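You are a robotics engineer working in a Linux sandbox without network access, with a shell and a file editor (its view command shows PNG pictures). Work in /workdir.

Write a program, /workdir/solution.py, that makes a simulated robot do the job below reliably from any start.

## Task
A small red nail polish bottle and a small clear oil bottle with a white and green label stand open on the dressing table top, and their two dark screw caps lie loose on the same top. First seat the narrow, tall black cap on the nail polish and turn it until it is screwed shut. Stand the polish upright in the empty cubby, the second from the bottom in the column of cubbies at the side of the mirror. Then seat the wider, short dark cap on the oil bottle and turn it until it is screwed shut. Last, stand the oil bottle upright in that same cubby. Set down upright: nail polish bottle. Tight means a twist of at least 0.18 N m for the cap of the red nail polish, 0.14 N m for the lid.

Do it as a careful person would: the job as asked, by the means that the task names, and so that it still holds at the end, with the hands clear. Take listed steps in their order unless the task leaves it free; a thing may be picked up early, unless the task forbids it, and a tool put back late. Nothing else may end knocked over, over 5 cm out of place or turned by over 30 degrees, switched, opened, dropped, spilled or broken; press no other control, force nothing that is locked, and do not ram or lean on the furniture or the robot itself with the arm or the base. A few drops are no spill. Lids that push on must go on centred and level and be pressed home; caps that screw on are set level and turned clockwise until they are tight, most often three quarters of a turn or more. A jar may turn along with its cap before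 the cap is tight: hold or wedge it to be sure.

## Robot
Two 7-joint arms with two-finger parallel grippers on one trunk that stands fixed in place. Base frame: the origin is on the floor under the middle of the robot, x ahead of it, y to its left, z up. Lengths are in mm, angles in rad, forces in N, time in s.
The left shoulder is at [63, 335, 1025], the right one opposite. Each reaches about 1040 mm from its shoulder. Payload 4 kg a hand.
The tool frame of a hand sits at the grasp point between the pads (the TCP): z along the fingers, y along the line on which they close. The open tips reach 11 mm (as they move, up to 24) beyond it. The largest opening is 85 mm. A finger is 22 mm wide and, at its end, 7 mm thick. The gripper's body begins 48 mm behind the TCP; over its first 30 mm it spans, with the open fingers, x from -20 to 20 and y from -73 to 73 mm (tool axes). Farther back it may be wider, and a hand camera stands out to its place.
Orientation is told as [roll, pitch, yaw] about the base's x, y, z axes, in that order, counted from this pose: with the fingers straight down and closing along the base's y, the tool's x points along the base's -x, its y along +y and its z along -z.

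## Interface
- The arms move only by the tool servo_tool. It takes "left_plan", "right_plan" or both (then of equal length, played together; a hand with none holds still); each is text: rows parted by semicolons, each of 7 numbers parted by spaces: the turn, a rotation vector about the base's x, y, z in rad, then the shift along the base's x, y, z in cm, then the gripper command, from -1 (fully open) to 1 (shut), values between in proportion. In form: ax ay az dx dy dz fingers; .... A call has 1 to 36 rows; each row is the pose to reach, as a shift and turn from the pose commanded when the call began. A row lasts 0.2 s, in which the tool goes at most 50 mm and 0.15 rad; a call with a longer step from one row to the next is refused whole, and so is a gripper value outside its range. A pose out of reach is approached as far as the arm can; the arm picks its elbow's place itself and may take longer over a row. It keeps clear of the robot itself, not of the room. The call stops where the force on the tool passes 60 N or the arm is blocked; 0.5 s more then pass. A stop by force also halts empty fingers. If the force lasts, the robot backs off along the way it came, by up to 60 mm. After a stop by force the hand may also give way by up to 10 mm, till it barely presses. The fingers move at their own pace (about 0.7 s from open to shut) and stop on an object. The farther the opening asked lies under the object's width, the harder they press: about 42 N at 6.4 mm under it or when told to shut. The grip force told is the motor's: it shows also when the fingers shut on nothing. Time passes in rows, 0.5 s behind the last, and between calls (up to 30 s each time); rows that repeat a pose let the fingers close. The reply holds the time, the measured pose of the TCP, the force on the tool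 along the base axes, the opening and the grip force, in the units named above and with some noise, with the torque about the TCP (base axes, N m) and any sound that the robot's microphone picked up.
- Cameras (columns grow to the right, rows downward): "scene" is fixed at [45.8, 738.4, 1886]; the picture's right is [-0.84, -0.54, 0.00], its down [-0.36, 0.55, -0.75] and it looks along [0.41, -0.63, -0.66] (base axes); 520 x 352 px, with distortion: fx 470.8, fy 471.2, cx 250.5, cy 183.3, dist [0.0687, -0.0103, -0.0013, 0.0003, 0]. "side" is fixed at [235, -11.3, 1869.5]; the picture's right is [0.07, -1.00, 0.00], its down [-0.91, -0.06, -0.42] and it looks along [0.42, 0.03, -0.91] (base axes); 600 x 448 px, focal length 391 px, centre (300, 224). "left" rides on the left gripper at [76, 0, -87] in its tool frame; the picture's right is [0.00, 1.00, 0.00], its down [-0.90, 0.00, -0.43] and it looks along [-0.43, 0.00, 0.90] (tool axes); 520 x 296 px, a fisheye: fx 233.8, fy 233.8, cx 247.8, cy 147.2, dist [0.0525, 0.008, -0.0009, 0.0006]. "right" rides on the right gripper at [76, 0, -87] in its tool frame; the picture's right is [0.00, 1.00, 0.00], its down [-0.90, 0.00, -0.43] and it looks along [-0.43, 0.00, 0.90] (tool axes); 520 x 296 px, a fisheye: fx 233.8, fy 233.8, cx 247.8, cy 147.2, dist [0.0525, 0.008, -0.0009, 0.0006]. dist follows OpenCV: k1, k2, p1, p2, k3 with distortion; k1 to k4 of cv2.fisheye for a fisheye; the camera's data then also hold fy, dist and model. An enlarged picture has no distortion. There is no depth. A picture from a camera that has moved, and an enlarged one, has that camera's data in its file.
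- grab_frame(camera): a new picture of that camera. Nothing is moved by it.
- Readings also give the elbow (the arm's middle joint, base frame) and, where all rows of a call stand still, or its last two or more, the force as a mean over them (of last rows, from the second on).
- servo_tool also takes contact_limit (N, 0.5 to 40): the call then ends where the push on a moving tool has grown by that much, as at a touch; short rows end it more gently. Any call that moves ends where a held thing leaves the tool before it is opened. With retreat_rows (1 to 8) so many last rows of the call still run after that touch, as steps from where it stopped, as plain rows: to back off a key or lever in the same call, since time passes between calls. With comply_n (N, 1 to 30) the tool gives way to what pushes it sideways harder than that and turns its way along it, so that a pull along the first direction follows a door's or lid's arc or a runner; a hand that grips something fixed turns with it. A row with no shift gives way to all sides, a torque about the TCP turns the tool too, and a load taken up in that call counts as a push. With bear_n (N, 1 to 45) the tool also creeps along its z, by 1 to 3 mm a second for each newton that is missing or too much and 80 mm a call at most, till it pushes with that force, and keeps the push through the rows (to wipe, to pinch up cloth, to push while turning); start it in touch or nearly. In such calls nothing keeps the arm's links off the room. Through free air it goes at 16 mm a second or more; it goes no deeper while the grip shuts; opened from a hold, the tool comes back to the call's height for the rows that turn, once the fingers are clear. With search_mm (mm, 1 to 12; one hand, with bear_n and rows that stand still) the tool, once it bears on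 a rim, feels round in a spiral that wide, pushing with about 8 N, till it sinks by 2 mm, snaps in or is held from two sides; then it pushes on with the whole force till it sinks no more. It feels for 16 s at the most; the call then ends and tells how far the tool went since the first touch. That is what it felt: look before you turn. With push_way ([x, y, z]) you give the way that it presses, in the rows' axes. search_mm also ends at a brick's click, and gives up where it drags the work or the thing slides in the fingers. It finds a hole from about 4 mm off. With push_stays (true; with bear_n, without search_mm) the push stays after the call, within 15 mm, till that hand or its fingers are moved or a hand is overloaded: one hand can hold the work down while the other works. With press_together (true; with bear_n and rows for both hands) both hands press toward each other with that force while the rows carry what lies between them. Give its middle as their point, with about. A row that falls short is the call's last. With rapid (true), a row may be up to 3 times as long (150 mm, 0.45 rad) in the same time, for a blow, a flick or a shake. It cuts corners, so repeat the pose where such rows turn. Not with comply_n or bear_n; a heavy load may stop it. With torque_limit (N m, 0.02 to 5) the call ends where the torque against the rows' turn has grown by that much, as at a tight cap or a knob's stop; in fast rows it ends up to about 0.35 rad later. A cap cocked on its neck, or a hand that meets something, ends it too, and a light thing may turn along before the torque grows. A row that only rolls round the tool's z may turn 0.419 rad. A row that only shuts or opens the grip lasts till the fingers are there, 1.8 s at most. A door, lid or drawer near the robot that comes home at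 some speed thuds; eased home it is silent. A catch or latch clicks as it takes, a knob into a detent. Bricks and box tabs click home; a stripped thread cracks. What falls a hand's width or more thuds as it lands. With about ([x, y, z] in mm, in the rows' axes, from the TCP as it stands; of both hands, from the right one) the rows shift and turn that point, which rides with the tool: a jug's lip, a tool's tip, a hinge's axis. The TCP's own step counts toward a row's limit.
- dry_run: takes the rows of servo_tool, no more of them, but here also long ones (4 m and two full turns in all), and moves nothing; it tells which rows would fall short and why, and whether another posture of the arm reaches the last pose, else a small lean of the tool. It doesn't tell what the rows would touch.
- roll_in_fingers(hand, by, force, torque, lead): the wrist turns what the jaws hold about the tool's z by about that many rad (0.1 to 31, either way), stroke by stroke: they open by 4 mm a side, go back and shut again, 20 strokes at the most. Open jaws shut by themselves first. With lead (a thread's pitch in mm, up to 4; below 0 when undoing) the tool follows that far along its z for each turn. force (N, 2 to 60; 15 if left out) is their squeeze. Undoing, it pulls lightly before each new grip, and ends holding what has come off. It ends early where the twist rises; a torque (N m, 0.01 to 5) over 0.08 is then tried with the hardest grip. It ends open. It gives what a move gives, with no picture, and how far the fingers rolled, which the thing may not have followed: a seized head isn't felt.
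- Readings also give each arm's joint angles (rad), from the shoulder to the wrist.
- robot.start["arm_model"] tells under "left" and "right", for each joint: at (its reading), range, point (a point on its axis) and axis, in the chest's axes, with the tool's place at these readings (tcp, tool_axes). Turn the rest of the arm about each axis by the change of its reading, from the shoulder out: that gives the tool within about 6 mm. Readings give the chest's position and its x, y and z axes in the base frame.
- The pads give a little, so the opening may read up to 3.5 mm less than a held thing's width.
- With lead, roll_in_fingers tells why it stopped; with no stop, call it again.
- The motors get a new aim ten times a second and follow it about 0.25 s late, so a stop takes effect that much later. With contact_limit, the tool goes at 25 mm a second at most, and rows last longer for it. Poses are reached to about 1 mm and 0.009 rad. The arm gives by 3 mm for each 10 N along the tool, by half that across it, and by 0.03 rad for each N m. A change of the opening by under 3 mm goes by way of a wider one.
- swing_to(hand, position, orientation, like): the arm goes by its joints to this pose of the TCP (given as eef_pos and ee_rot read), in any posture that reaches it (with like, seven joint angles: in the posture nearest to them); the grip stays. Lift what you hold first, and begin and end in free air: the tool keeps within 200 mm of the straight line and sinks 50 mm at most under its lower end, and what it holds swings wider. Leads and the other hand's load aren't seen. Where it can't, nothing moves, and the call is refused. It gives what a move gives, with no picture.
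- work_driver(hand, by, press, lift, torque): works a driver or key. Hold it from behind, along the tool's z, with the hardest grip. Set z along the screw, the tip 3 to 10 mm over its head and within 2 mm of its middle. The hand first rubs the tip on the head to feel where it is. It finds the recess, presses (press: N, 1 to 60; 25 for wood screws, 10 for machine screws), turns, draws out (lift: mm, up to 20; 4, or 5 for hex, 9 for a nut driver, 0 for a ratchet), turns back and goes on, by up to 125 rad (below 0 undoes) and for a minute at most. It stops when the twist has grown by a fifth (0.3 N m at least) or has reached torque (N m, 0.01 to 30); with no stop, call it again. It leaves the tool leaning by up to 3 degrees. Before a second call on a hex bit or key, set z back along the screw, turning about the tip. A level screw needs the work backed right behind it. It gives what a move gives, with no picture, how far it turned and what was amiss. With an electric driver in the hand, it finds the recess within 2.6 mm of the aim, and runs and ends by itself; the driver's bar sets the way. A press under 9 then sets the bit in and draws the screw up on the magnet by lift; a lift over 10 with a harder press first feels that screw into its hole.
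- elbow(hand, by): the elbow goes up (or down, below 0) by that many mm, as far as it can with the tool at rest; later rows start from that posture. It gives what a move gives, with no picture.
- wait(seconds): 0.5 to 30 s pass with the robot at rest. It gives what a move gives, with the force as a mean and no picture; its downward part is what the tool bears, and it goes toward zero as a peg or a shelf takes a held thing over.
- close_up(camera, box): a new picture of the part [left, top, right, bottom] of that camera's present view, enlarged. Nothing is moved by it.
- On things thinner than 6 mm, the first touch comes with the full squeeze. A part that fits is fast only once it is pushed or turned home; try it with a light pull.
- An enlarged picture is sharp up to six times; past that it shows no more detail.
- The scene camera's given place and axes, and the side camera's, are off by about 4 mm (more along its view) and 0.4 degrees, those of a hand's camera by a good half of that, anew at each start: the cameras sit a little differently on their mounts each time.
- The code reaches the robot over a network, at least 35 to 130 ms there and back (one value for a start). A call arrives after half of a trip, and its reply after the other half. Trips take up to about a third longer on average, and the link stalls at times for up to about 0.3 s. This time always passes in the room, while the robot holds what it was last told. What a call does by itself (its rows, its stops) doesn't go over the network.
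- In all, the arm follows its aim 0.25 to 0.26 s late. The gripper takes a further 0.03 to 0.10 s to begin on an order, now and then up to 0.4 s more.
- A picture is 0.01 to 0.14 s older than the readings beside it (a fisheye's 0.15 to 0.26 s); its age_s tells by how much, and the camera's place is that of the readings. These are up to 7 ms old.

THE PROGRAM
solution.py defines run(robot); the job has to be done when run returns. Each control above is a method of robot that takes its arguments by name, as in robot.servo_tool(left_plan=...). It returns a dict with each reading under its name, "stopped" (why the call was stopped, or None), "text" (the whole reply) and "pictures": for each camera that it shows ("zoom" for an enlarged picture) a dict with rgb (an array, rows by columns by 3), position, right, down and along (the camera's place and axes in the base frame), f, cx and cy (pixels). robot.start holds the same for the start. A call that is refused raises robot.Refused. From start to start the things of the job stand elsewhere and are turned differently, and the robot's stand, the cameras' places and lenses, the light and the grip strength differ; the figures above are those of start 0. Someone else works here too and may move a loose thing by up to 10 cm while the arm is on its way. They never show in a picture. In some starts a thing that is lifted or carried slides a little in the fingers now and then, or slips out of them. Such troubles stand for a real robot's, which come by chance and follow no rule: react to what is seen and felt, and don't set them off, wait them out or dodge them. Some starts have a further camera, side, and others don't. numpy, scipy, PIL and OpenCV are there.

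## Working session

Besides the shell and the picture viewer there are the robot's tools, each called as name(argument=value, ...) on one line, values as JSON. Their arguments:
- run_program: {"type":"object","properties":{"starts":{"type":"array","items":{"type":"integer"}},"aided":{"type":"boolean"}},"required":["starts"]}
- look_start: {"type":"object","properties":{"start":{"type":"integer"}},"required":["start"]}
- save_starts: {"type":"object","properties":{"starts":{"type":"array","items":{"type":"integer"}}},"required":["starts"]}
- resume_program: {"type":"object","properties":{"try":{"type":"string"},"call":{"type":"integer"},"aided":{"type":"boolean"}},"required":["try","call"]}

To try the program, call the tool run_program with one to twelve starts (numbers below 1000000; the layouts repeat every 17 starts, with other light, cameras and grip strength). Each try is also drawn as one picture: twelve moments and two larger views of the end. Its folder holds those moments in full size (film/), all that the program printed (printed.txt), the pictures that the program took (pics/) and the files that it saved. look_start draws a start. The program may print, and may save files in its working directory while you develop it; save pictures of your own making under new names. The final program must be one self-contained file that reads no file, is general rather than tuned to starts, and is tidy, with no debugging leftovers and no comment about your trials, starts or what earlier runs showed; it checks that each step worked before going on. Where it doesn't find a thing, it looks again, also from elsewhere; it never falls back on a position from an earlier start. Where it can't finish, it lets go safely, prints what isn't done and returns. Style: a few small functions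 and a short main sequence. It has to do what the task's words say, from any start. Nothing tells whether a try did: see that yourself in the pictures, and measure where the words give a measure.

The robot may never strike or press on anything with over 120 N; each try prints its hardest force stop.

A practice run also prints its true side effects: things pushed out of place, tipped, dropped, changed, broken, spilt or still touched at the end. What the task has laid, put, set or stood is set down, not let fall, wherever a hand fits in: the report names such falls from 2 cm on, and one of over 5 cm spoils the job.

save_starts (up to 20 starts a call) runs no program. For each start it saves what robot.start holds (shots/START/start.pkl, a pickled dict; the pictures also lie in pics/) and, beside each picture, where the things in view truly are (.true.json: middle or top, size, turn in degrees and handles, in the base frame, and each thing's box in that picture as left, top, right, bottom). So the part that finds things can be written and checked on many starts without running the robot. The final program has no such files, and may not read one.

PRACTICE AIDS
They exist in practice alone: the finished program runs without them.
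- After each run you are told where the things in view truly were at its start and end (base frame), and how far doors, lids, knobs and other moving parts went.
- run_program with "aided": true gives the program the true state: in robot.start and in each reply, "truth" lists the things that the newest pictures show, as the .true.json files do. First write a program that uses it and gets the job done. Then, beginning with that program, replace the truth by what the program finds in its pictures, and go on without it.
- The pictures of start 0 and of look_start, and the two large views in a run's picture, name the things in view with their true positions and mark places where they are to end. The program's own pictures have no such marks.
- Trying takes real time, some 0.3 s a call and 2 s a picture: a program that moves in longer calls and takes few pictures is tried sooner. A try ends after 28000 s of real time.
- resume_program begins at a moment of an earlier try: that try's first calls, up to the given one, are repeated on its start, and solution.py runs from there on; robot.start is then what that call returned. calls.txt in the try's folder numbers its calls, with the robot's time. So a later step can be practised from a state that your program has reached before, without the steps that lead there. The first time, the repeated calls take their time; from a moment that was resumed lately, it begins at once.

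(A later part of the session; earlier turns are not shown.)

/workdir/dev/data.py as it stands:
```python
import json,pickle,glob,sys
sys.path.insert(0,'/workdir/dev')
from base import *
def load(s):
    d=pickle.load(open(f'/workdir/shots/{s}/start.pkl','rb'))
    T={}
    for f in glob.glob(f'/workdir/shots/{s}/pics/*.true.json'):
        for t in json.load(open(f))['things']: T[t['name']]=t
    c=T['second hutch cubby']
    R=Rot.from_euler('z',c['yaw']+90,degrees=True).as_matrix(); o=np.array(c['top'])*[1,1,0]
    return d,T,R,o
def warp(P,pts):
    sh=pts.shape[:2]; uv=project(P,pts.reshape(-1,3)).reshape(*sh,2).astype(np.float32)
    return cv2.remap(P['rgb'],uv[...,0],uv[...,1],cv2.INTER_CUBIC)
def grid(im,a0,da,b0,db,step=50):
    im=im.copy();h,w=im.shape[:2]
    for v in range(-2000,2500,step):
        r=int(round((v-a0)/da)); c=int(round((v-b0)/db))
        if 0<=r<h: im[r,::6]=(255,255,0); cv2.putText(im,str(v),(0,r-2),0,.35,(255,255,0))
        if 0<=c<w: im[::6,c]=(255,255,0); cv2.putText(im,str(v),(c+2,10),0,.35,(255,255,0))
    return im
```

View /tmp/m.png

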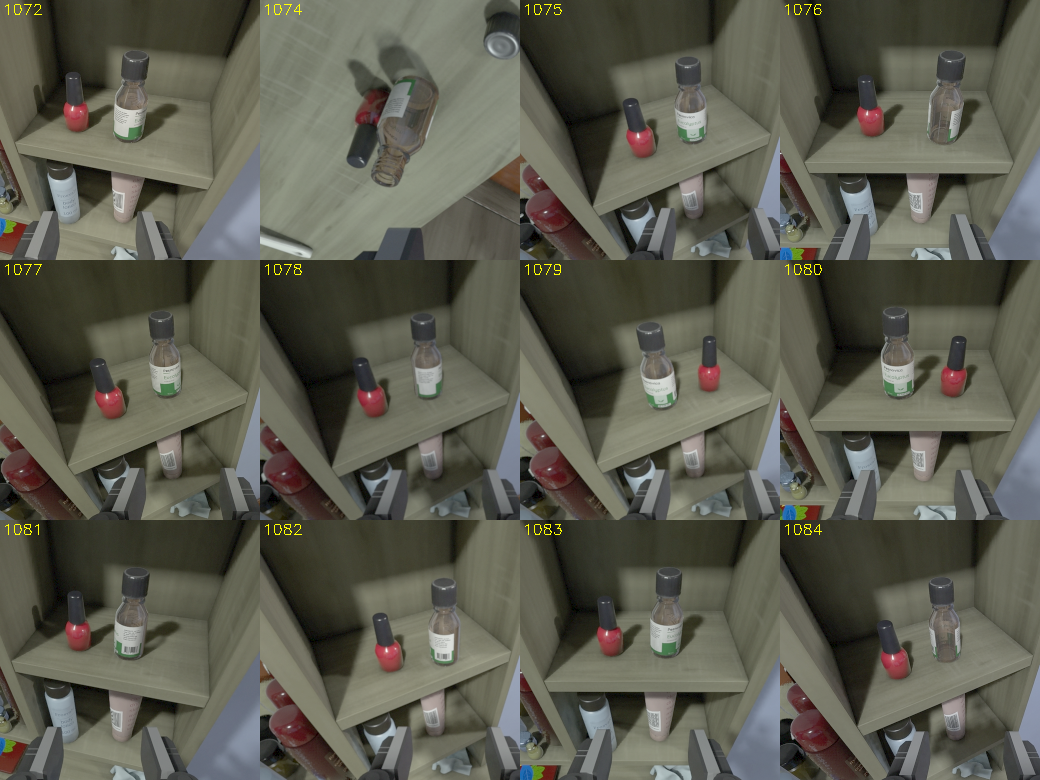

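View /workdir/runs/043_start1074/film.png

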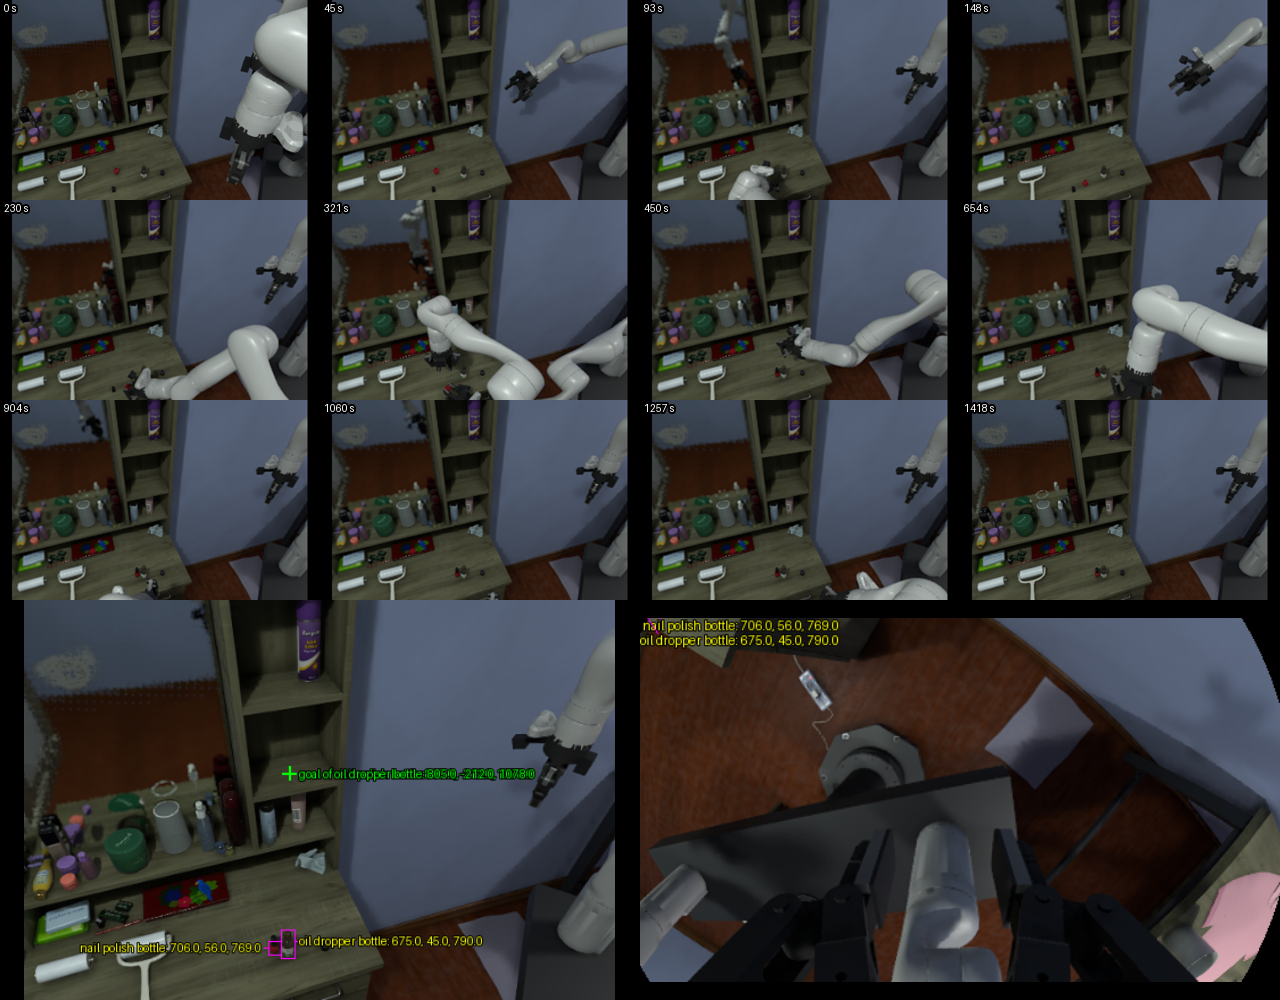

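```bash
cd /workdir; cat src/d_plan.py | sed -n 1,330p
```

```text
# ---------------------------------------------------------------- room to move

def finger_reach(opening):
    """How far the fingertips stand beyond the tool point."""
    return np.sqrt(57 ** 2 - (opening / 2 - 5) ** 2) - 33.5


def hand_boxes(opening):
    """Boxes round the fingers, the camera and the housings, in the tool's frame."""
    tip, inner = finger_reach(opening), opening / 2
    finger = [[(-11, inner, tip - 18), (11, inner + 9, tip)],
              [(-11, inner, tip - 40), (11, inner + 13, tip - 18)],
              [(-14, inner, tip - 55), (14, inner + 33, tip - 39)],
              [(-18, 0, -92), (18, 65 + opening / 8, tip - 68)]]
    return np.sort(finger + [np.multiply(box, [1, -1, 1]) for box in finger]
                   + [[(-54, -18, -124), (-31, 18, -86)], [(63, -14, -118), (86, 14, -84)],
                      [(86, -14, -118), (100, 14, -98)], [(37, -48, -170), (82, 48, -142)]], axis=1)


@functools.cache
def hand_points(opening):
    return np.concatenate([list(itertools.product(*(np.linspace(a, b, 2 + int(abs(b - a) / 30))
                                                    for a, b in zip(*box)))) for box in hand_boxes(opening)])


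def arm_balls(links):
    """Middles and radii of balls that fill the arm, in each of its postures."""
    shoulder, elbow, wrist, point, axes = links
    balls = np.concatenate([np.linspace(shoulder, elbow, 9), np.linspace(elbow, wrist, 7),
                            np.linspace(wrist, point - 135 * axes[:, :, 2], 7)])
    return balls.reshape(-1, 3), np.repeat([60, 55, 42], np.multiply([9, 7, 7], len(point)))


def box_gaps(points, boxes):
    """Distance of each point from the nearest box."""
    beyond = np.maximum(np.maximum(boxes[:, 0, :, None] - points.T, points.T - boxes[:, 1, :, None]), 0)
    return np.sqrt(np.square(beyond).sum(1).min(0))


def loose_points(rig, ignore):
    """Points all over the clutter and the things that have been seen, but for the one named."""
    return np.vstack([rig.clutter, -UP] + [thing.foot + thing.points for thing in rig.things
                                           if thing.name != ignore and thing.foot is not None])


def obstacles(arm, other, ignore):
    """Balls, as middles and radii, for the trunk and the other arm in a posture, and for all on the table."""
    rig = arm.rig
    links = rig.other(arm).links(other)
    balls, radii = arm_balls(links)
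    hand = links[3] + hand_points(30) @ links[4][0].T
    trunk = rig.from_base(np.linspace([0, 0, 700], [0, 0, 1800], 30))
    loose = loose_points(rig, ignore)
    if any(thing.foot is None for thing in rig.things):  # it may stand anywhere
        loose = np.vstack([loose, *table_grid(25, back=HUTCH) + UP * max(thing.height for thing in rig.things)])
    return [(np.vstack([balls, trunk, hand]), np.concatenate([radii, [40] * len(trunk), [1] * len(hand)])),
            (loose, np.ones(len(loose)))]


def gaps(arm, postures, opening, other, ignore=None, load=NOTHING):
    """The least distance of the arm and its load from the furniture, the rest of the robot and loose things."""
    *_, point, axes = links = arm.links(postures)
    hand, load = (np.concatenate(point[:, None] + points @ axes.swapaxes(1, 2))
                  for points in (hand_points(round(opening)), load))
    balls, radii = arm_balls(links)
    balls, radii = np.vstack([balls, load]), np.append(radii, np.zeros(len(load)))
    yield min(box_gaps(hand, FURNITURE).min(), (box_gaps(balls, FURNITURE) - radii).min())
    for middles, sizes in obstacles(arm, other, ignore):
        gap = ((cdist(balls, middles) - sizes).min(1) - radii).min()
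        step, near = np.nonzero(cdist(point - 70 * axes[:, :, 2], middles) - sizes < 200)
        local = np.einsum("ni,nij->nj", middles[near] - point[step], axes[step])
        yield (box_gaps(local, hand_boxes(opening)) - sizes[near]).min(initial=gap)


def slack(arm, postures, opening, other, ignore=None, load=NOTHING, spare=0.0):
    """1 where the arm has ample room all along the postures, down to 0 where it has none."""
    distances = gaps(arm, postures, opening, other, ignore, load)
    if postures is None or next(distances) < 1.5 + spare:
        return 0.0
    return float(np.clip((min(distances) - spare - 1) / 10, 0, 1))


def ease(postures):
    """1 where the joints keep well off their stops and the wrist is well bent, down to 0."""
    margin = min((postures - JOINT_LOW).min(), (JOINT_HIGH - postures).min(), abs(postures[:, 5]).min() - 0.15)
    return min((margin - 0.07) / 0.1, 1.0)


def along(arm, poses, bend):
    """Postures along straight moves through the poses, or None if the joints can't follow."""
    points, axes = [], []
    for (p, a), (q, b) in zip(poses, poses[1:] or poses):
        turn = cv2.Rodrigues(b @ a.T)[0].ravel()
        steps = np.linspace(0, 1, 2 + int(max(np.linalg.norm(q - p) / 16, np.linalg.norm(turn) / 0.2)))
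        points += [p + (q - p) * step for step in steps]
        axes += [cv2.Rodrigues(turn * step)[0] @ a for step in steps]
    postures = arm.postures(np.array(points), np.array(axes), bend)
    if postures is None or ease(postures) <= 0 or abs(np.diff(postures, axis=0)).max() > 0.5:
        return None
    return postures


def best(options):
    """Of (slack, option) pairs, the first with ample room, else the one with the most."""
    winner = (0.0, None)
    for option in options:
        if option[0] > winner[0]:
            winner = option
        if winner[0] >= 1:
            break
    return winner


def routes(arm, goal):
    """Free ways by the joints to a posture: the straight one first, then ever wider detours."""
    start, other = arm.read("joint angles"), arm.rig.other(arm).read("joint angles")
    least = np.minimum(list(gaps(arm, np.array([start, goal]), arm.opening, other)), 17) - 1

    def free(a, b):
        postures = np.linspace(a, b, 3 + int(abs(b - a).max() / 0.07))[1:]
        return (arm.links(postures)[3][:, 2].min() > TOP + 70
                and all(gap > limit for gap, limit in zip(gaps(arm, postures, arm.opening, other), least)))

    if free(start, goal):
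        yield [start, goal]
    for spread in np.linspace(0.1, 0.8, 300):
        detour = (arm.rig.random.normal(size=(2, 7)) * [1, 0.7, 0, 1, 1, 1, 0.5] - [0, 1, 0, 0, 0, 0, 0]) * spread
        first, second = np.clip([start, goal] + detour, JOINT_LOW + 0.1, JOINT_HIGH - 0.1)
        if free(start, first) and free(second, goal) and free(first, second):
            yield [start, first, second, goal]


def travel(arm, goal):
    """Swing the empty hand to a posture, in hops short enough to keep to the checked way."""
    for attempt, hop in enumerate((0.9, 0.5, 1.2, 0.3) * 2):
        if all(abs(a - b).max() < limit for a, b, limit
               in zip(arm.links(goal), arm.links(arm.read("joint angles")), (1, 30, 15, 15, 0.05))):
            return
        route = next(itertools.islice(routes(arm, goal), attempt ** 2 // 2, None), None)
        if route is None:
            break
        with contextlib.suppress(Failed):
            for a, b in zip(route, route[1:]):
                for posture in np.linspace(a, b, 2 + int(abs(b - a)[:6].max() / hop))[1:]:
                    arm.swing(posture)
            return
    raise Failed(f"the {arm.name} arm found no free way")


def viewpoint(arm, targets, earlier, across=NOTHING):
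    """A posture from which the hand's camera sees the targets well, away from earlier places and across some axes."""
    low, high = [-1.2, -0.5, 0, 0.5, -1.3, 0.3, -2.8], [1.2, 1, 0, 2.3, 1.3, 1.9, 2.8]
    postures = arm.rig.random.uniform(low, high, (20000, 7))
    *_, point, axes = arm.links(postures)
    camera = point + axes @ arm.camera["position"]
    u, v = np.moveaxis(project(arm.camera, (targets - point[:, None]) @ axes), -1, 0)
    rays = camera[:, None] - targets
    seen = ((abs(u - arm.camera["cx"]) < 220) & (v > 15) & (v < FINGER_ROW)
            & (abs(unit(rays)[..., 2] - 0.73) < 0.23) & ~hidden(camera[:, None], targets))
    cost = (np.linalg.norm(rays, axis=2).mean(1) / 200 - 8 * seen.mean(1)
            + 6 * abs(unit(rays) @ across.T).mean(1).sum(1)
            + 0.15 * np.linalg.norm(postures - arm.read("joint angles"), axis=1)
            + 2 * np.exp(-cdist(camera, earlier) / 200).sum(1) + 99 * (point[:, 2] < TOP + 180))
    other = arm.rig.other(arm).read("joint angles")
    for posture in postures[np.argsort(cost)[:300]]:
        if slack(arm, posture, arm.opening, other, spare=40):
            return posture
    raise Failed(f"no place for the {arm.name} hand to look from")


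# ---------------------------------------------------------------- choosing grips

def hand_axes(heading, dip):
    """Tool axes for fingers that point along a heading, 'dip' degrees down, the camera on top."""
    cos, sin = np.cos(np.radians(dip)), np.sin(np.radians(dip))
    return turn_z(heading) @ [[sin, 0, cos], [0, -1, 0], [cos, 0, -sin]]


def pad_height(dip):
    """How low the pads can hold a thing with the fingertips clear of the table."""
    return 4 + PAD_DEPTH * np.sin(np.radians(dip)) + 11 * abs(np.cos(np.radians(dip)))


def way_out(point, axes, thing):
    """Tool points from a grip backward: just clear of the thing, then in free air."""
    short = point - axes[:, 2] * (thing.width / 2 + 42)
    return short, short - 45 * axes[:, 2] * [1, 1, 0] + UP * (70 if point[2] < SHELF else 15)


@dataclass
class Grip:
    """A way to take a thing; with a dip over 90 the hand leans over a lying one, ready to stand it up."""
    arm: Arm
    thing: Thing
    heading: float
    dip: float
    bend: int
    roll: float = 0.0  # degrees that the hand leans round the thing's axis

    def __post_init__(self):
        self.aim()

    def aim(self):
        """Go by where the thing was last seen; a lying one is taken by its sides or by its ends."""
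        thing, ahead, depth = self.thing, 0, PAD_DEPTH
        if thing.lies:
            self.heading += (np.degrees(np.arctan2(*thing.axis[1::-1])) - self.heading + 45) % 90 - 45
        self.axes = cv2.Rodrigues(thing.axis * np.radians(self.roll))[0] @ hand_axes(self.heading, self.dip)
        by_ends = abs(thing.axis @ self.axes[:, 1]) > 0.7
        self.span = thing.height if by_ends else thing.width
        if self.dip > 90 and not by_ends:
            ahead = max(thing.grip_height, pad_height(self.dip - 90)) - thing.height / 2
        height = max(0 if thing.lies else thing.grip_height, pad_height(self.dip)) + 0.38 * abs(self.roll)
        if self.dip == TIP_DIP:  # higher up, to keep the hand off the table
            height, depth = 25.2, 3
        pads = turn_z(self.heading) @ [ahead, 0, height]
        self.foot, self.reach = thing.foot, pads - self.axes[:, 2] * (finger_reach(self.span) - depth)

    @property
    def opening(self):
        return self.span + 16

    @property
    def point(self):
        return self.foot + self.reach

    @property
    def poses(self):
        """The tool's way in; from above, it first turns through a stroke."""
        short, free = way_out(self.point, self.axes, self.thing)
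        turns = (STROKE / 2, -STROKE / 2) if self.dip == 90 else (0,)
        return [(free, turn_z(turn) @ self.axes) for turn in turns] + [(short, self.axes), (self.point, self.axes)]

    def postures(self):
        return along(self.arm, self.poses, self.bend)

    @property
    def strain(self):
        """How far the joints are from the middle of their ranges."""
        return np.square(self.postures[-1] - [0, 0, 0, 1.4, 0, self.bend, 0]) @ [0, 0, 0, 2, 0.3, 1, 0.2]

    def slack(self, other=PARKED):
        if self.postures is None or not slack(self.arm, self.postures[:1], self.opening, other, spare=16):
            return 0.0
        return min(ease(self.postures), slack(self.arm, self.postures, self.opening, other, self.thing.name))

    def goes_on_as(self, other):
        """Whether the other grip is this one, with hand and thing moved together."""
        return ((self.arm, self.bend) == (other.arm, other.bend)
                and abs(self.thing.axis @ self.axes - other.thing.axis @ other.axes).max() < 0.05)


def grips(arms, thing, dips=None, other=PARKED, wanted=bool):
    """The possible grips as (slack, grip), those that suit the joints best first."""
    step = 90 if thing.lies else 5 if thing.under_hutch else 15
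    usual, rolls = (LYING_DIPS, (0, -ROLL, ROLL)) if thing.lies else (STANDING_DIPS, (0,))
    found = [Grip(arm, thing, heading, dip, bend, roll) for arm in arms for bend in (-1, 1)
             for dip in dips or usual for heading in range(-180, 180, step) for roll in rolls]
    found = [grip for grip in found if grip.opening < 85 and wanted(grip) and grip.postures is not None]
    for grip in sorted(found, key=lambda grip: grip.strain + grip.arm.rig.whim()):
        if room := grip.slack(other):
            yield room, grip


def carry_way(grip, point, axes, other=PARKED):
    """(slack, poses) of the lowest good way to bring the gripped thing to just over a tool pose."""
    thing, start = grip.thing, grip.point
    load = (thing.points + grip.foot - start) @ grip.axes
    rise = grip.axes[:, 2] / grip.axes[2, 2] if grip.dip in UNDER_DIPS else UP  # out from under the hutch first

    def room(poses, points):
        return slack(grip.arm, along(grip.arm, poses, grip.bend), grip.span, other, thing.name, points)

    def option(lift):
        if point[2] > SHELF:
            over = point + UP * 30
            way = [(start + rise * lift, grip.axes), (over - 120 * unit(axes[:, 2] * [1, 1, 0]), axes), (over, axes)]
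        else:
            height = max(start[2], point[2]) + lift
            way = [(start + rise * (height - start[2]), grip.axes), (np.append(point[:2], height), axes)]
        as_held = room([(start + rise * 5, grip.axes)] + way, load)
        return (as_held if as_held <= 0.5 else min(as_held, 0.5 + room(way, load - SAG * grip.axes[2]))), way

    return best(map(option, (30, 45, 60, 105, 160)))


def pickups(rig, thing, wanted=bool):
    """The grips by which a thing can be taken away, as (slack, grip)."""
    if not thing.under_hutch:
        return list(grips(rig.arms, thing, wanted=lambda take: wanted(take) and take.dip not in UNDER_DIPS))
    return [(room / 2 if take.dip == TIP_DIP else room, take) for room, take in grips(rig.arms, thing, wanted=wanted)
            if carry_way(take, take.point - take.axes[:, 2] * [110, 110, 0], take.axes)[0]]


def plan_carry(rig, takes, targets):
    """One of the pickups, a way and a last grip that bring its thing to be as one of the targets, or None."""
    def options():
        for target in targets if takes else []:
            puts = grips(rig.arms, target,
                         wanted=lambda put: not put.roll and any(take.goes_on_as(put) for _, take in takes))
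            pairs = [(min(a, b), take, put) for b, put in puts for a, take in takes if take.goes_on_as(put)]
            pairs.sort(key=lambda pair: (-pair[0], abs(pair[1].heading - pair[2].heading) > 45,
                                         pair[1].strain + pair[2].strain + rig.whim()))
            for room, take, put in pairs[:12]:
                way_room, way = carry_way(take, put.point, put.axes)
                yield min(room, way_room), (take, way, put)

    return best(options())[1]


def free_places(rig, thing, room=48):
    """The thing upright at places on the table that are well clear of all else, the nearest first."""
    places = level_grid((FRONT + 50, HUTCH - 40), (RIGHT + 50, LEFT - 50), TOP, 35).reshape(-1, 3)
    places = places[cdist(places, loose_points(rig, thing.name)).min(1) > room]
    places = sorted(places, key=lambda place: np.linalg.norm(place - thing.foot) + 30 * rig.whim())
    return [thing.at(place) for place in places]


def plan_standing_up(rig, thing):
    """A carry that stands a fallen thing up or, failing that, lays it so that the next one can."""
    def stand(pose, roll=0):
        takes = pickups(rig, pose, lambda grip: grip.dip > 110 and abs(grip.roll) == roll)
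        return plan_carry(rig, takes, free_places(rig, pose)[:36:3])

    def lay(roll):
        return plan_carry(rig, pickups(rig, thing, lambda grip: abs(grip.roll) == roll), filter(stand, poses))
```

```bash
cd /workdir; cat dev/t_plan.py | head -70; grep -n "left the\|grab_frame\|close_up" runs/043_start1074/calls.txt | wc -l; sed -n 225,275p runs/043_start1074/calls.txt | cut -c1-110
```

```text
import sys,time,glob; sys.path.insert(0,'/workdir/dev')
from data import load
exec(''.join(open(f).read() for f in sorted(glob.glob('/workdir/src/*.py'))))
class Fake:
    Refused=RuntimeError
def clutter():
    B=[(-310,-195,410,435,22),(-200,-125,358,490,46),(-175,-125,535,662,46),(-82,-56,200,670,46),(-68,-56,-88,-10,34)]
    return np.array([(x,y,750+z) for a,b,c,d,h in B for x in np.arange(a,b+1,10) for y in np.arange(c,d+1,10) for z in range(10,h+1,12)],float)
def gs(g): return f'{g.arm.name[0]}{g.foot.round().astype(int)[:2]}h{g.heading:.0f}d{g.dip}b{g.bend}'
def setup(s):
    d,T,R,o=load(s); f=Fake(); f.start=d
    p,o_=make_bottles(); things=[p,p.cap,o_,o_.cap]; rig=Rig(f,[p,o_]); rig.axes,rig.origin=R,o; rig.clutter=clutter()
    for t,n in ((things[0],'nail polish bottle'),(things[2],'oil dropper bottle')): t.foot=rig.from_base(T[n]['centre'])*[1,1,0]+UP*TOP
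    things[1].foot=np.array([-299,241,TOP]); things[3].foot=np.array([-289,1,TOP])
    return rig,things
rng=np.random.default_rng(0); OUT=[]
def carry(plan):
    if not plan: raise Failed('no carry')
    a,w,b=plan; thing=a.thing; OUT.append(f'{thing.name[:4]} {gs(a)}>{gs(b)} lift{round(w[0][0][2]-a.point[2])} s{min(a.slack(),b.slack(),carry_way(a,b.point,b.axes)[0]):.1f}'); thing.axis=b.thing.axis; thing.foot=b.foot+rng.normal(size=3)*[2,2,0]
def whole(rig,things):
    ok=True
    for bottle,cap in (things[:2],things[2:]):
      t0=time.time(); OUT.clear()
      try:
        hold,turn,(take,w)=arrange(rig,bottle)
        OUT.append(f'HOLD {gs(hold)} s{hold.slack():.1f} off{turn.heading-hold.heading} s{best(turning_grips(hold))[0]:.1f} take h{take.heading} s{plan_fetch(hold,turn,cap)[0]:.1f} lift{round(w[0][0][2]-take.point[2])}')
        bottle.capped=bottle.tight=True; shelve(rig,bottle)
      except Failed as e: OUT.append(f'FAILED {e}'); ok=False
      print('    ',' | '.join(OUT),'t%.0f'%(time.time()-t0),flush=True)
    return ok
if __name__=='__main__':
  for s in map(int,sys.argv[1:]):
    rig,things=setup(s); print('start',s); whole(rig,things)
169
225 516.8 s close_up
226 522.3 s wait
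227 522.5 s close_up
228 528.5 s wait
229 528.7 s close_up
230 534.2 s swing_to
231 536.9 s swing_to
232 539.7 s swing_to
233 542.3 s swing_to
234 542.4 s close_up
235 545.8 s swing_to
236 548.4 s swing_to
237 552.2 s swing_to
238 555.8 s swing_to
239 555.9 s close_up
240 560.4 s swing_to
241 564.0 s swing_to
242 566.8 s swing_to
243 569.1 s swing_to
244 569.3 s close_up
245 582.1 s swing_to
246 582.3 s close_up
247 582.4 s close_up
248 582.6 s close_up
249 591.2 s swing_to
250 594.5 s swing_to
251 594.6 s close_up
252 594.7 s close_up
253 594.8 s close_up
254 599.4 s wait
255 599.5 s close_up
256 605.4 s wait
257 605.5 s close_up
258 612.0 s wait
259 612.1 s close_up
260 617.9 s swing_to
261 620.3 s swing_to
262 622.5 s swing_to
263 622.7 s close_up
264 625.8 s swing_to
265 628.0 s swing_to
266 631.0 s swing_to
267 633.9 s swing_to
268 634.0 s close_up
269 637.7 s swing_to
270 640.5 s swing_to
271 645.5 s swing_to
272 645.6 s close_up
273 649.5 s swing_to
274 649.6 s close_up
275 654.2 s swing_to
```

```bash
cd /workdir; sed -n 330,420p src/d_plan.py; grep -n "^def \|^class " src/e_work.py; sed -n '/^def carry(/,$p' src/e_work.py
```

```text
    poses = [place.at(place.foot, turn_z(heading)[0])
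             for place in free_places(rig, thing, 56)[::2] for heading in range(0, 360, 30)]
    if not thing.lies:
        return plan_carry(rig, pickups(rig, thing), poses)
    return stand(thing) or lay(0) or stand(thing, ROLL) or lay(ROLL)


def turning_grips(hold):
    """(slack, grip) for the other hand on the cap as it sits on the held bottle, a whole stroke long."""
    arm, bottle, holder = hold.arm.rig.other(hold.arm), hold.thing, hold.postures[-1]
    for offset in (0, 30, -30, 60, -60, 90, -90):
        grip = Grip(arm, bottle.cap.at(hold.foot + UP * bottle.seat), hold.heading + offset, 90, 1)
        (free, first), (_, last), *_ = grip.poses
        postures = along(arm, [(free, last), (free, first), (grip.point, first), (grip.point, last)], 1)
        room = slack(arm, postures, bottle.cap.width + 10, holder, bottle.name)
        if room and grip.postures is not None and slack(arm, grip.postures[:1], grip.opening, holder, spare=16):
            yield min(2.5 * room, ease(postures)), grip  # the hands know each other's place well


def holds(rig, places):
    """(slack, hold, turn): grips for holding the bottle from the side at one of the places and turning its cap."""
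    for place, dip in itertools.product(places, HOLD_DIPS):
        for room, hold in grips(rig.arms, place, [dip]):
            turn_room, turn = best(turning_grips(hold))
            if min(room, turn_room) > 0.1:
                yield min(room, turn_room), hold, turn


def plan_fetch(hold, turn, cap):
    """(slack, (grip, way)) for taking the cap from above and bringing it over the held bottle."""
    holder, mouth = hold.postures[-1], turn.point + UP * (hold.thing.height - hold.thing.seat)

    def option(room, take):
        way_room, way = carry_way(take, mouth, turn.poses[0][1], holder)
        return min(room, 2 * way_room), (take, way)

    takes = grips([turn.arm], cap, [90], holder, lambda grip: grip.bend == 1)
    return (1, None) if hold.thing.capped else best(itertools.starmap(option, itertools.islice(takes, 8)))


def places_to_fetch_from(hold, turn):
    """Free places for the cap, out of the holding hand's way, that the turning hand reaches."""
    for place in free_places(hold.arm.rig, hold.thing.cap)[::2]:
        aside = cdist([place.foot], np.linspace(hold.foot, hold.foot - 250 * hold.axes[:, 2])).min()
        if aside > 90 and plan_fetch(hold, turn, place)[0] >= 1:
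            yield place


def work_plans(rig, bottle):
    """(slack, (work, carry)): the grips for the work where all stands, or else a carry that makes it possible."""
    clear_of_edges = min(bottle.foot[0] - FRONT, bottle.foot[1] - RIGHT) > 20
    here = []
    for room, hold, turn in holds(rig, [bottle] * bool(clear_of_edges)):
        fetch_room, fetch = plan_fetch(hold, turn, bottle.cap)
        here.append((room, hold, turn))
        yield 2 * min(room, fetch_room), ((hold, turn, fetch), None)
    for room, hold, turn in [] if bottle.capped else sorted(here, key=lambda plan: -plan[0])[:3]:
        if carry := plan_carry(rig, pickups(rig, bottle.cap), places_to_fetch_from(hold, turn)):
            yield 1.5 * room, (None, carry)
    takes, enough = pickups(rig, bottle), 0.2
    places = free_places(rig, bottle) if takes else []
    for cap_stays, some in ((True, places[:40:2]), (False, places)):
        for room, hold, turn in holds(rig, some):
            if cap_stays and room > enough:
                room = min(room, plan_fetch(hold, turn, bottle.cap)[0])
            if room > enough and (carry := plan_carry(rig, takes, [hold.thing])):
                enough = room + 0.05
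                yield room, (None, carry)
5:def find_dresser(rig):
20:def look(arm, thing, reach, fitter=fit_thing):
33:def view_table(arm, earlier):
42:def confirm(arm, thing, views, grid):
65:def survey(rig):
89:def look_all_round(rig, bottle):
105:def search_cubby(rig, bottle):
118:def make_way(arm):
127:def approach(grip):
136:def measure(grip, thing):
149:def grasp(grip):
168:def centred(arm, foot):
173:def holds_something(arm):
177:def check_grip(arm):
182:def follow(arm, way):
190:def touch_down(arm, height, beyond=7):
201:def release(arm):
209:def put_back(arm):
217:def let_go(rig):
228:def carry(plan):
253:def arrange(rig, bottle):
265:def seat(take, way, mouth):
287:def felt_twist(arm):
292:def regrip(turn, mouth):
301:def run_down(turn, mouth):
310:def tighten(turn, mouth, twist):
329:def screw_shut(rig, bottle):
348:def shelve(rig, bottle):
357:def check_shelved(rig, bottle):
369:def stand_up(rig, thing):
381:def take_stock(rig):
392:def attempt(rig, step, bottle):
407:def run(robot):
def carry(plan):
    """Set a thing down as planned, and see that it rests there as it should."""
    if not plan:
        raise Failed("no way was found to bring the things to where they are needed")
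    take, way, put = plan
    thing = take.thing
    DEBUG.say('carry', thing.name, take, put)
    grasp(take)
    follow(take.arm, carry_way(take, put.point, put.axes)[1] or way)
    if take.arm.point[2] > put.point[2] + 40:
        follow(take.arm, [(put.point + UP * 30, put.axes)])
    touch_down(take.arm, put.point[2])
    if take.arm.point[2] > put.point[2] + SAG + 4:
        take.arm.slide(UP * 15)
        raise Failed(f"the {thing.name} has come down on something else")
    thing.foot, thing.axis, thing.lost_at = put.foot, put.thing.axis, put.foot
    release(take.arm)
    look(take.arm, thing, 24, recognise)
    if put.thing.upright and not thing.upright:
        raise Failed(f"the {thing.name} has fallen over")
    thing.lost_at = None if thing.upright else thing.foot


# ---------------------------------------------------------------- screwing a cap on

def arrange(rig, bottle):
    """Bring bottle and cap to where one hand can hold the bottle and the other can fetch and turn the cap."""
    for _ in range(5):
        if not bottle.capped and bottle.cap.foot is None:
            raise Failed(f"the {bottle.cap.name} has come off")
        work, first = best(work_plans(rig, bottle))[1] or (None, None)
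        if work:
            return work
        carry(first)
    raise Failed(f"the {bottle.name} and its cap could not be brought within reach")


def seat(take, way, mouth):
    """Fetch the cap, lower it on the neck and feel round till it has sunk over it; mouth() is the neck's top."""
    arm, axes = take.arm, way[-1][1]
    grasp(take)
    reach = axes @ arm.axes.T @ (take.thing.foot - arm.point)
    DEBUG.say('in hand', reach)
    follow(arm, carry_way(take, mouth() - reach, axes, arm.rig.other(arm).read("joint angles"))[1] or way)
    rim = (mouth() - reach)[2]
    for radius in (2.5, 3.5, 5.0):
        arm.move(np.append((mouth() - reach)[:2], rim + 9), step=10)
        touch_down(arm, rim, beyond=17)
        rim = max(rim, arm.point[2])
        if arm.point[2] > rim - 3.2:
            arm.play([(np.zeros(3), np.zeros(3))] * 3, bear_n=3, search_mm=radius)
            check_grip(arm)
        DEBUG.say('seat', radius, arm.point - mouth() + reach, rim - (mouth() - reach)[2], arm.rig.reading['stopped'])
        if arm.point[2] < rim - 3.2:
            arm.trail = []
            return
    raise Failed("the cap did not sink over the neck")


def felt_twist(arm):
    """The clockwise twist that the hand puts on the cap, as a mean over some readings."""
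    return np.mean([arm.rig.call("wait", seconds=0.5)[f"{arm.name}_wrist_torque"][2] for _ in range(6)])


def regrip(turn, mouth):
    """Open a little, turn back to the start of a stroke, and take the cap again."""
    arm, arm.grip = turn.arm, turn
    arm.fingers(turn.thing.width + 10)
    arm.move(np.append(mouth()[:2], turn.point[2] + 1), turn.poses[0][1])
    arm.fingers(0)
    check_grip(arm)


def run_down(turn, mouth):
    """Turn the seated cap clockwise, stroke by stroke, till it begins to bite."""
    arm = turn.arm
    for _ in range(8):
        regrip(turn, mouth)
        if arm.slide(np.zeros(3), -UP * np.radians(STROKE), bear_n=3, torque_limit=0.08):
            return


def tighten(turn, mouth, twist):
    """Turn the cap on in small steps till it takes well over the twist."""
    arm, holder, felt = turn.arm, turn.arm.rig.other(turn.arm), [0.0]
    width = holder.read("gripper_width")
    for step in range(30):
        if step % 10 == 0:
            regrip(turn, mouth)
        arm.slide(np.zeros(3), -UP * np.clip(1.6 * twist - felt[-1], 0.06, 0.15))
        felt.append(felt_twist(arm))
        DEBUG.say('twist', felt[-1], arm.read('ft_force'), holder.read('gripper_width'), arm.read('grasp_force'))
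        if felt[-1] > 1.4 * twist or sum(value > 1.2 * twist for value in felt) > 2:
            break
        if holder.read("gripper_width") < width - 2:
            break
    if max(felt) <= 1.4 * twist and sum(value > 1.1 * twist for value in felt) < 2:
        raise Failed(f"the {turn.thing.name} took only {max(felt):.2f} N m")
    print(f"The {turn.thing.name} is tight at {max(felt):.2f} N m.")


def screw_shut(rig, bottle):
    """One hand holds the bottle; the other seats the cap, unless it is on already, and turns it."""
    hold, turn, fetch = arrange(rig, bottle)
    DEBUG.say('plan', hold, turn, fetch and fetch[0])
    grasp(hold)
    turn.foot = bottle.foot + UP * bottle.seat
    approach(turn)
    measure(turn, bottle)
    DEBUG.say('in holder', (bottle.foot - hold.arm.point) @ hold.arm.axes)
    mouth = hold.arm.rider(centred(hold.arm, bottle.foot) + UP * bottle.height)
    if fetch:
        seat(*fetch, mouth)
        bottle.capped, mouth = True, hold.arm.rider(turn.arm.point)
    run_down(turn, mouth)
    tighten(turn, mouth, bottle.twist)
    bottle.tight = True
    let_go(rig)


def shelve(rig, bottle):
    """Stand the bottle in the cubby: the first one to a side, the second as far from it as is easy."""
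    taken = [thing.foot[1] for thing in rig.things if thing.shelved]
    sides = np.sign(taken[0]) * np.array([-25, -15, -35, -45]) if taken else (45, 35, -45, -35)
    places = [bottle.at(np.array([HUTCH + depth, y, SHELF])) for depth in (52, 42, 32) for y in sides]
    if not bottle.shelved:
        carry(plan_carry(rig, pickups(rig, bottle), places))


def check_shelved(rig, bottle):
    """See that the bottle still stands in the cubby; one that was found elsewhere is put back first."""
    shelve(rig, bottle)
    bottle.lost_at = bottle.foot
    search_cubby(rig, bottle)
    if not (bottle.shelved and bottle.upright):
        raise Failed(f"the {bottle.name} does not stand in the cubby")
    bottle.lost_at = None


# ---------------------------------------------------------------- the job

def stand_up(rig, thing):
    """Stand a thing up that may have fallen over."""
    for _ in range(5):
        if thing.cap and not thing.shelved:
            look_all_round(rig, thing)
        if thing.upright:
            thing.lost_at = None
            return
        carry(plan_standing_up(rig, thing))
    raise Failed(f"the {thing.name} could not be stood up")


def take_stock(rig):
    """Look afresh, first in the cubby for what was lost there, and stand up what has fallen over."""
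    for thing in rig.things:
        if thing.lost_at is not None and thing.lost_at[2] >= SHELF:
            search_cubby(rig, thing)
    survey(rig)
    for thing in rig.things:
        if thing.lost_at is not None or not thing.upright or rig.failures > 1:
            stand_up(rig, thing)


def attempt(rig, step, bottle):
    """Do a step; if it goes wrong, let go, take stock and try again."""
    for failures in range(8):
        rig.failures = failures
        try:
            if failures or bottle.foot is None:
                take_stock(rig)
            return step(rig, bottle)
        except Failed as why:
            print(f"Trying again: {why}.")
            DEBUG.failed(rig)
            let_go(rig)
    raise Failed("it failed again and again")


def run(robot):
    polish, oil = make_bottles()
    rig = Rig(robot, [polish, oil])
    steps = {"screw the nail polish shut": (screw_shut, polish),
             "stand the nail polish in the cubby": (shelve, polish),
             "screw the oil bottle shut": (screw_shut, oil),
             "stand the oil bottle in the cubby": (shelve, oil),
             "check that the nail polish still stands there": (check_shelved, polish)}
    try:
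        find_dresser(rig)
        for name in list(steps):
            attempt(rig, *steps[name])
            DEBUG.say('done', name)
            del steps[name]
    except Failed as why:
        print(f"Not done: {'; '.join(steps)} ({why}).")
    with contextlib.suppress(Failed):
        for arm in rig.arms:
            make_way(arm)
    DEBUG.end(rig)
```

```bash
cd /workdir; sed -n 1,75p src/a_head.py; sed -n '/^class Thing/,/^def make_bottles/p' src/*.py; sed -n '/^def make_bottles/,/^$/p' src/*.py
```

```text
"""Screw the caps on the nail polish and the oil bottle and stand both in the empty cubby.

The dresser and the things on it are found by matching their shapes to the pictures. One hand
holds a bottle from the side while the other seats the cap by feel and turns it till the wrist
reads enough twist. Every move is first checked against a model of the arms and the furniture.
A step that goes wrong is tried again after a fresh look round, and what fell over is stood up.

Lengths are in mm. All work is done in the dresser's frame: origin on the floor under the
middle of the cubby, x toward the wall, y toward the mirror, z up.
"""
import contextlib
import functools
import itertools
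import warnings
from dataclasses import dataclass, field, replace

import cv2
import numpy as np
from scipy.optimize import minimize
from scipy.spatial import KDTree
from scipy.spatial.distance import cdist
from scipy.spatial.transform import Rotation as Rot

warnings.filterwarnings("ignore", "Gimbal lock")

UP = np.array([0.0, 0.0, 1.0])
TINTS = np.float32([[0.3, 3, 0], [0.4, -3, -2], [0.3, 0, 2]])  # brightness, redness, blueness
NOTHING = np.empty((0, 3))
FINGERS_DOWN = np.diag([-1.0, 1.0, -1.0])

# The dresser's measures.
TOP, UNDERSIDE, SHELF, CEILING = 750.0, 890.0, 1078.0, 1284.0
FRONT, HUTCH, WALL = -369.0, -69.0, 71.0
RIGHT, LEFT, HALF_CUBBY = -118.0, 682.0, 102.0
TOP_EDGES = [((FRONT, RIGHT, TOP), (FRONT, LEFT, TOP)),
             ((FRONT, RIGHT, TOP), (HUTCH, RIGHT, TOP)),
             ((FRONT, LEFT, TOP), (HUTCH, LEFT, TOP))]
CUBBY_EDGES = ([((HUTCH, y, 910), (HUTCH, y, 1400)) for y in (RIGHT, -HALF_CUBBY, HALF_CUBBY, -RIGHT)]
               + [((HUTCH, -HALF_CUBBY, z), (HUTCH, HALF_CUBBY, z))
                  for z in (SHELF - 16, SHELF, CEILING, CEILING + 16)])
FURNITURE = np.array([  # boxes, low and high corner
    [(FRONT, RIGHT, 0), (WALL, LEFT, TOP)],
    [(HUTCH + 12, RIGHT, UNDERSIDE), (WALL, LEFT, SHELF)],  # a hand that reaches under it comes close
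    [(HUTCH, RIGHT, UNDERSIDE + 20), (WALL, LEFT, SHELF)],
    [(HUTCH, RIGHT, CEILING), (WALL, LEFT, 2500)],
    [(HUTCH, HALF_CUBBY, SHELF), (WALL, LEFT, 2500)],
    [(HUTCH, RIGHT, 0), (WALL, -HALF_CUBBY, 2500)],
    [(HUTCH, LEFT - 16, 0), (WALL, LEFT, 2500)],
    [(WALL - 16, -3000, 0), (3000, 3000, 2500)]]) + [(-14, -14, 0), (14, 14, 0)]

# The robot's measures.
UPPER_ARM, FOREARM, HAND = 420.8, 314.4, 309.5
JOINT_LOW = np.array([-1.6, -2.19, -3.05, 0.15, -3.05, -2.04, -3.05])
JOINT_HIGH = np.array([1.6, 2.19, 3.05, 2.53, 3.05, 2.04, 3.05])
PARKED = np.array([-0.2, -0.3, 0.0, 1.95, 0.0, 1.45, 0.0])
FINGER_ROW = 180  # the fingers hide a hand camera's picture below it
PAD_DEPTH = 10.0  # from the fingertips to the axis of what they hold
SAG = 18.0  # how far a thing may slide down in the fingers and still be held

# Degrees: how steeply the fingers may point down, lean aside over a lying thing, and turn a cap in one stroke.
TIP_DIP = 16  # a grip by the fingertips, which reaches farthest under the hutch
HOLD_DIPS, UNDER_DIPS = (10, 22), (TIP_DIP, 21)
STANDING_DIPS, LYING_DIPS = (*UNDER_DIPS, 25, 40, 60), (35, 50, 65, 80, 100, 115, 130)
ROLL, STROKE = 12.0, 90.0


class Failed(Exception):
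    """A step did not work."""


@dataclass(eq=False)
class Thing:
    """A round thing with a shape of (height, radius); once seen, it rests on the point 'foot'."""
    name: str
    shape: list
class Thing:
    """A round thing with a shape of (height, radius); once seen, it rests on the point 'foot'."""
    name: str
    shape: list
    tint: tuple  # weights of log red, green and blue that set it off from the wood
    least_fit: float  # how well it must fit a close-up
    reddest: float = 0.4  # the most that log red exceeds log green on its body
    grip_height: float = 0.0
    cap: "Thing" = None
    seat: float = 0.0  # the height of its cap's lower edge when shut
    twist: float = 0.0  # N m that make its cap tight
    capped: bool = False
    tight: bool = False
    foot: np.ndarray = None
    axis: np.ndarray = field(default_factory=UP.copy)  # from its bottom to its top
    lost_at: np.ndarray = None  # where a hand lost it, so that it may have fallen over

    @property
    def profile(self):
        if not self.capped:
            return self.shape
        return ([ring for ring in self.shape if ring[0] < self.seat]
                + [(self.seat + height, radius) for height, radius in self.cap.shape])

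    @property
    def height(self):
        return self.profile[-1][0]

    @property
    def width(self):
        return 2 * max(radius for _, radius in self.profile)

    @property
    def lies(self):
        return abs(self.axis[2]) < 0.5

    @property
    def upright(self):
        return self.axis[2] > 0.5

    @property
    def middle(self):
        return UP * (self.width if self.lies else self.height) / 2

    @property
    def shelved(self):
        return self.foot is not None and self.foot[2] == SHELF

    @property
    def under_hutch(self):
        return self.foot[0] > HUTCH - 16 and not self.shelved

    def at(self, foot, axis=UP):
        return replace(self, foot=foot, axis=axis)

    def surface(self, spacing, sides):
        """Points all over it, from its middle and with its axis as z, as (ring, side, 3)."""
        heights = np.linspace(0, self.height, 2 + int(self.height / spacing))[:, None]
        radii, angles = np.interp(heights, *zip(*self.profile)), np.arange(sides) * 2 * np.pi / sides
        return np.dstack([radii * np.cos(angles), radii * np.sin(angles), heights - self.height / 2 + 0 * angles])

    @property
    def points(self):
        """Points all over it, from its foot."""
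        return self.middle + Rot.align_vectors(self.axis, UP)[0].apply(self.surface(9, 12).reshape(-1, 3))

    def guises(self, step):
        """It in every way that it may rest, lying every 'step' degrees; also with and without a cap in doubt."""
        axes = [UP, -UP] + [turn_z(heading)[0] for heading in range(0, 360, step)]
        doubt = self.cap and not self.tight and (self.capped or self.cap.lost_at is not None)
        return [replace(self, axis=axis, capped=capped)
                for axis in axes for capped in ((False, True) if doubt else (self.capped,))]


def make_bottles():
def make_bottles():
    red, brown, dark = (2, -2, 0), (8, -10, 2), (-4, 0, 1.5)
    polish = [(0, 12.5), (1.5, 13.5), (22, 13.5), (26.5, 11.3), (30, 5), (39, 5)]
    oil = [(0, 14.5), (2, 16), (44, 16), (58, 9.2), (60, 10.6), (62, 9), (79.5, 9)]
    tall_cap = Thing("tall cap", [(0, 8.8), (26.5, 6.9), (28, 5.6)], dark, 0.42, grip_height=23)
    short_cap = Thing("short cap", [(0, 11.8), (16, 11.6), (18, 10)], dark, 0.42)
    return [Thing("nail polish", polish, red, 0.45, reddest=np.inf, cap=tall_cap, seat=31, twist=0.18),
            Thing("oil bottle", oil, brown, 0.33, grip_height=28, cap=short_cap, seat=65.5, twist=0.14)]
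```

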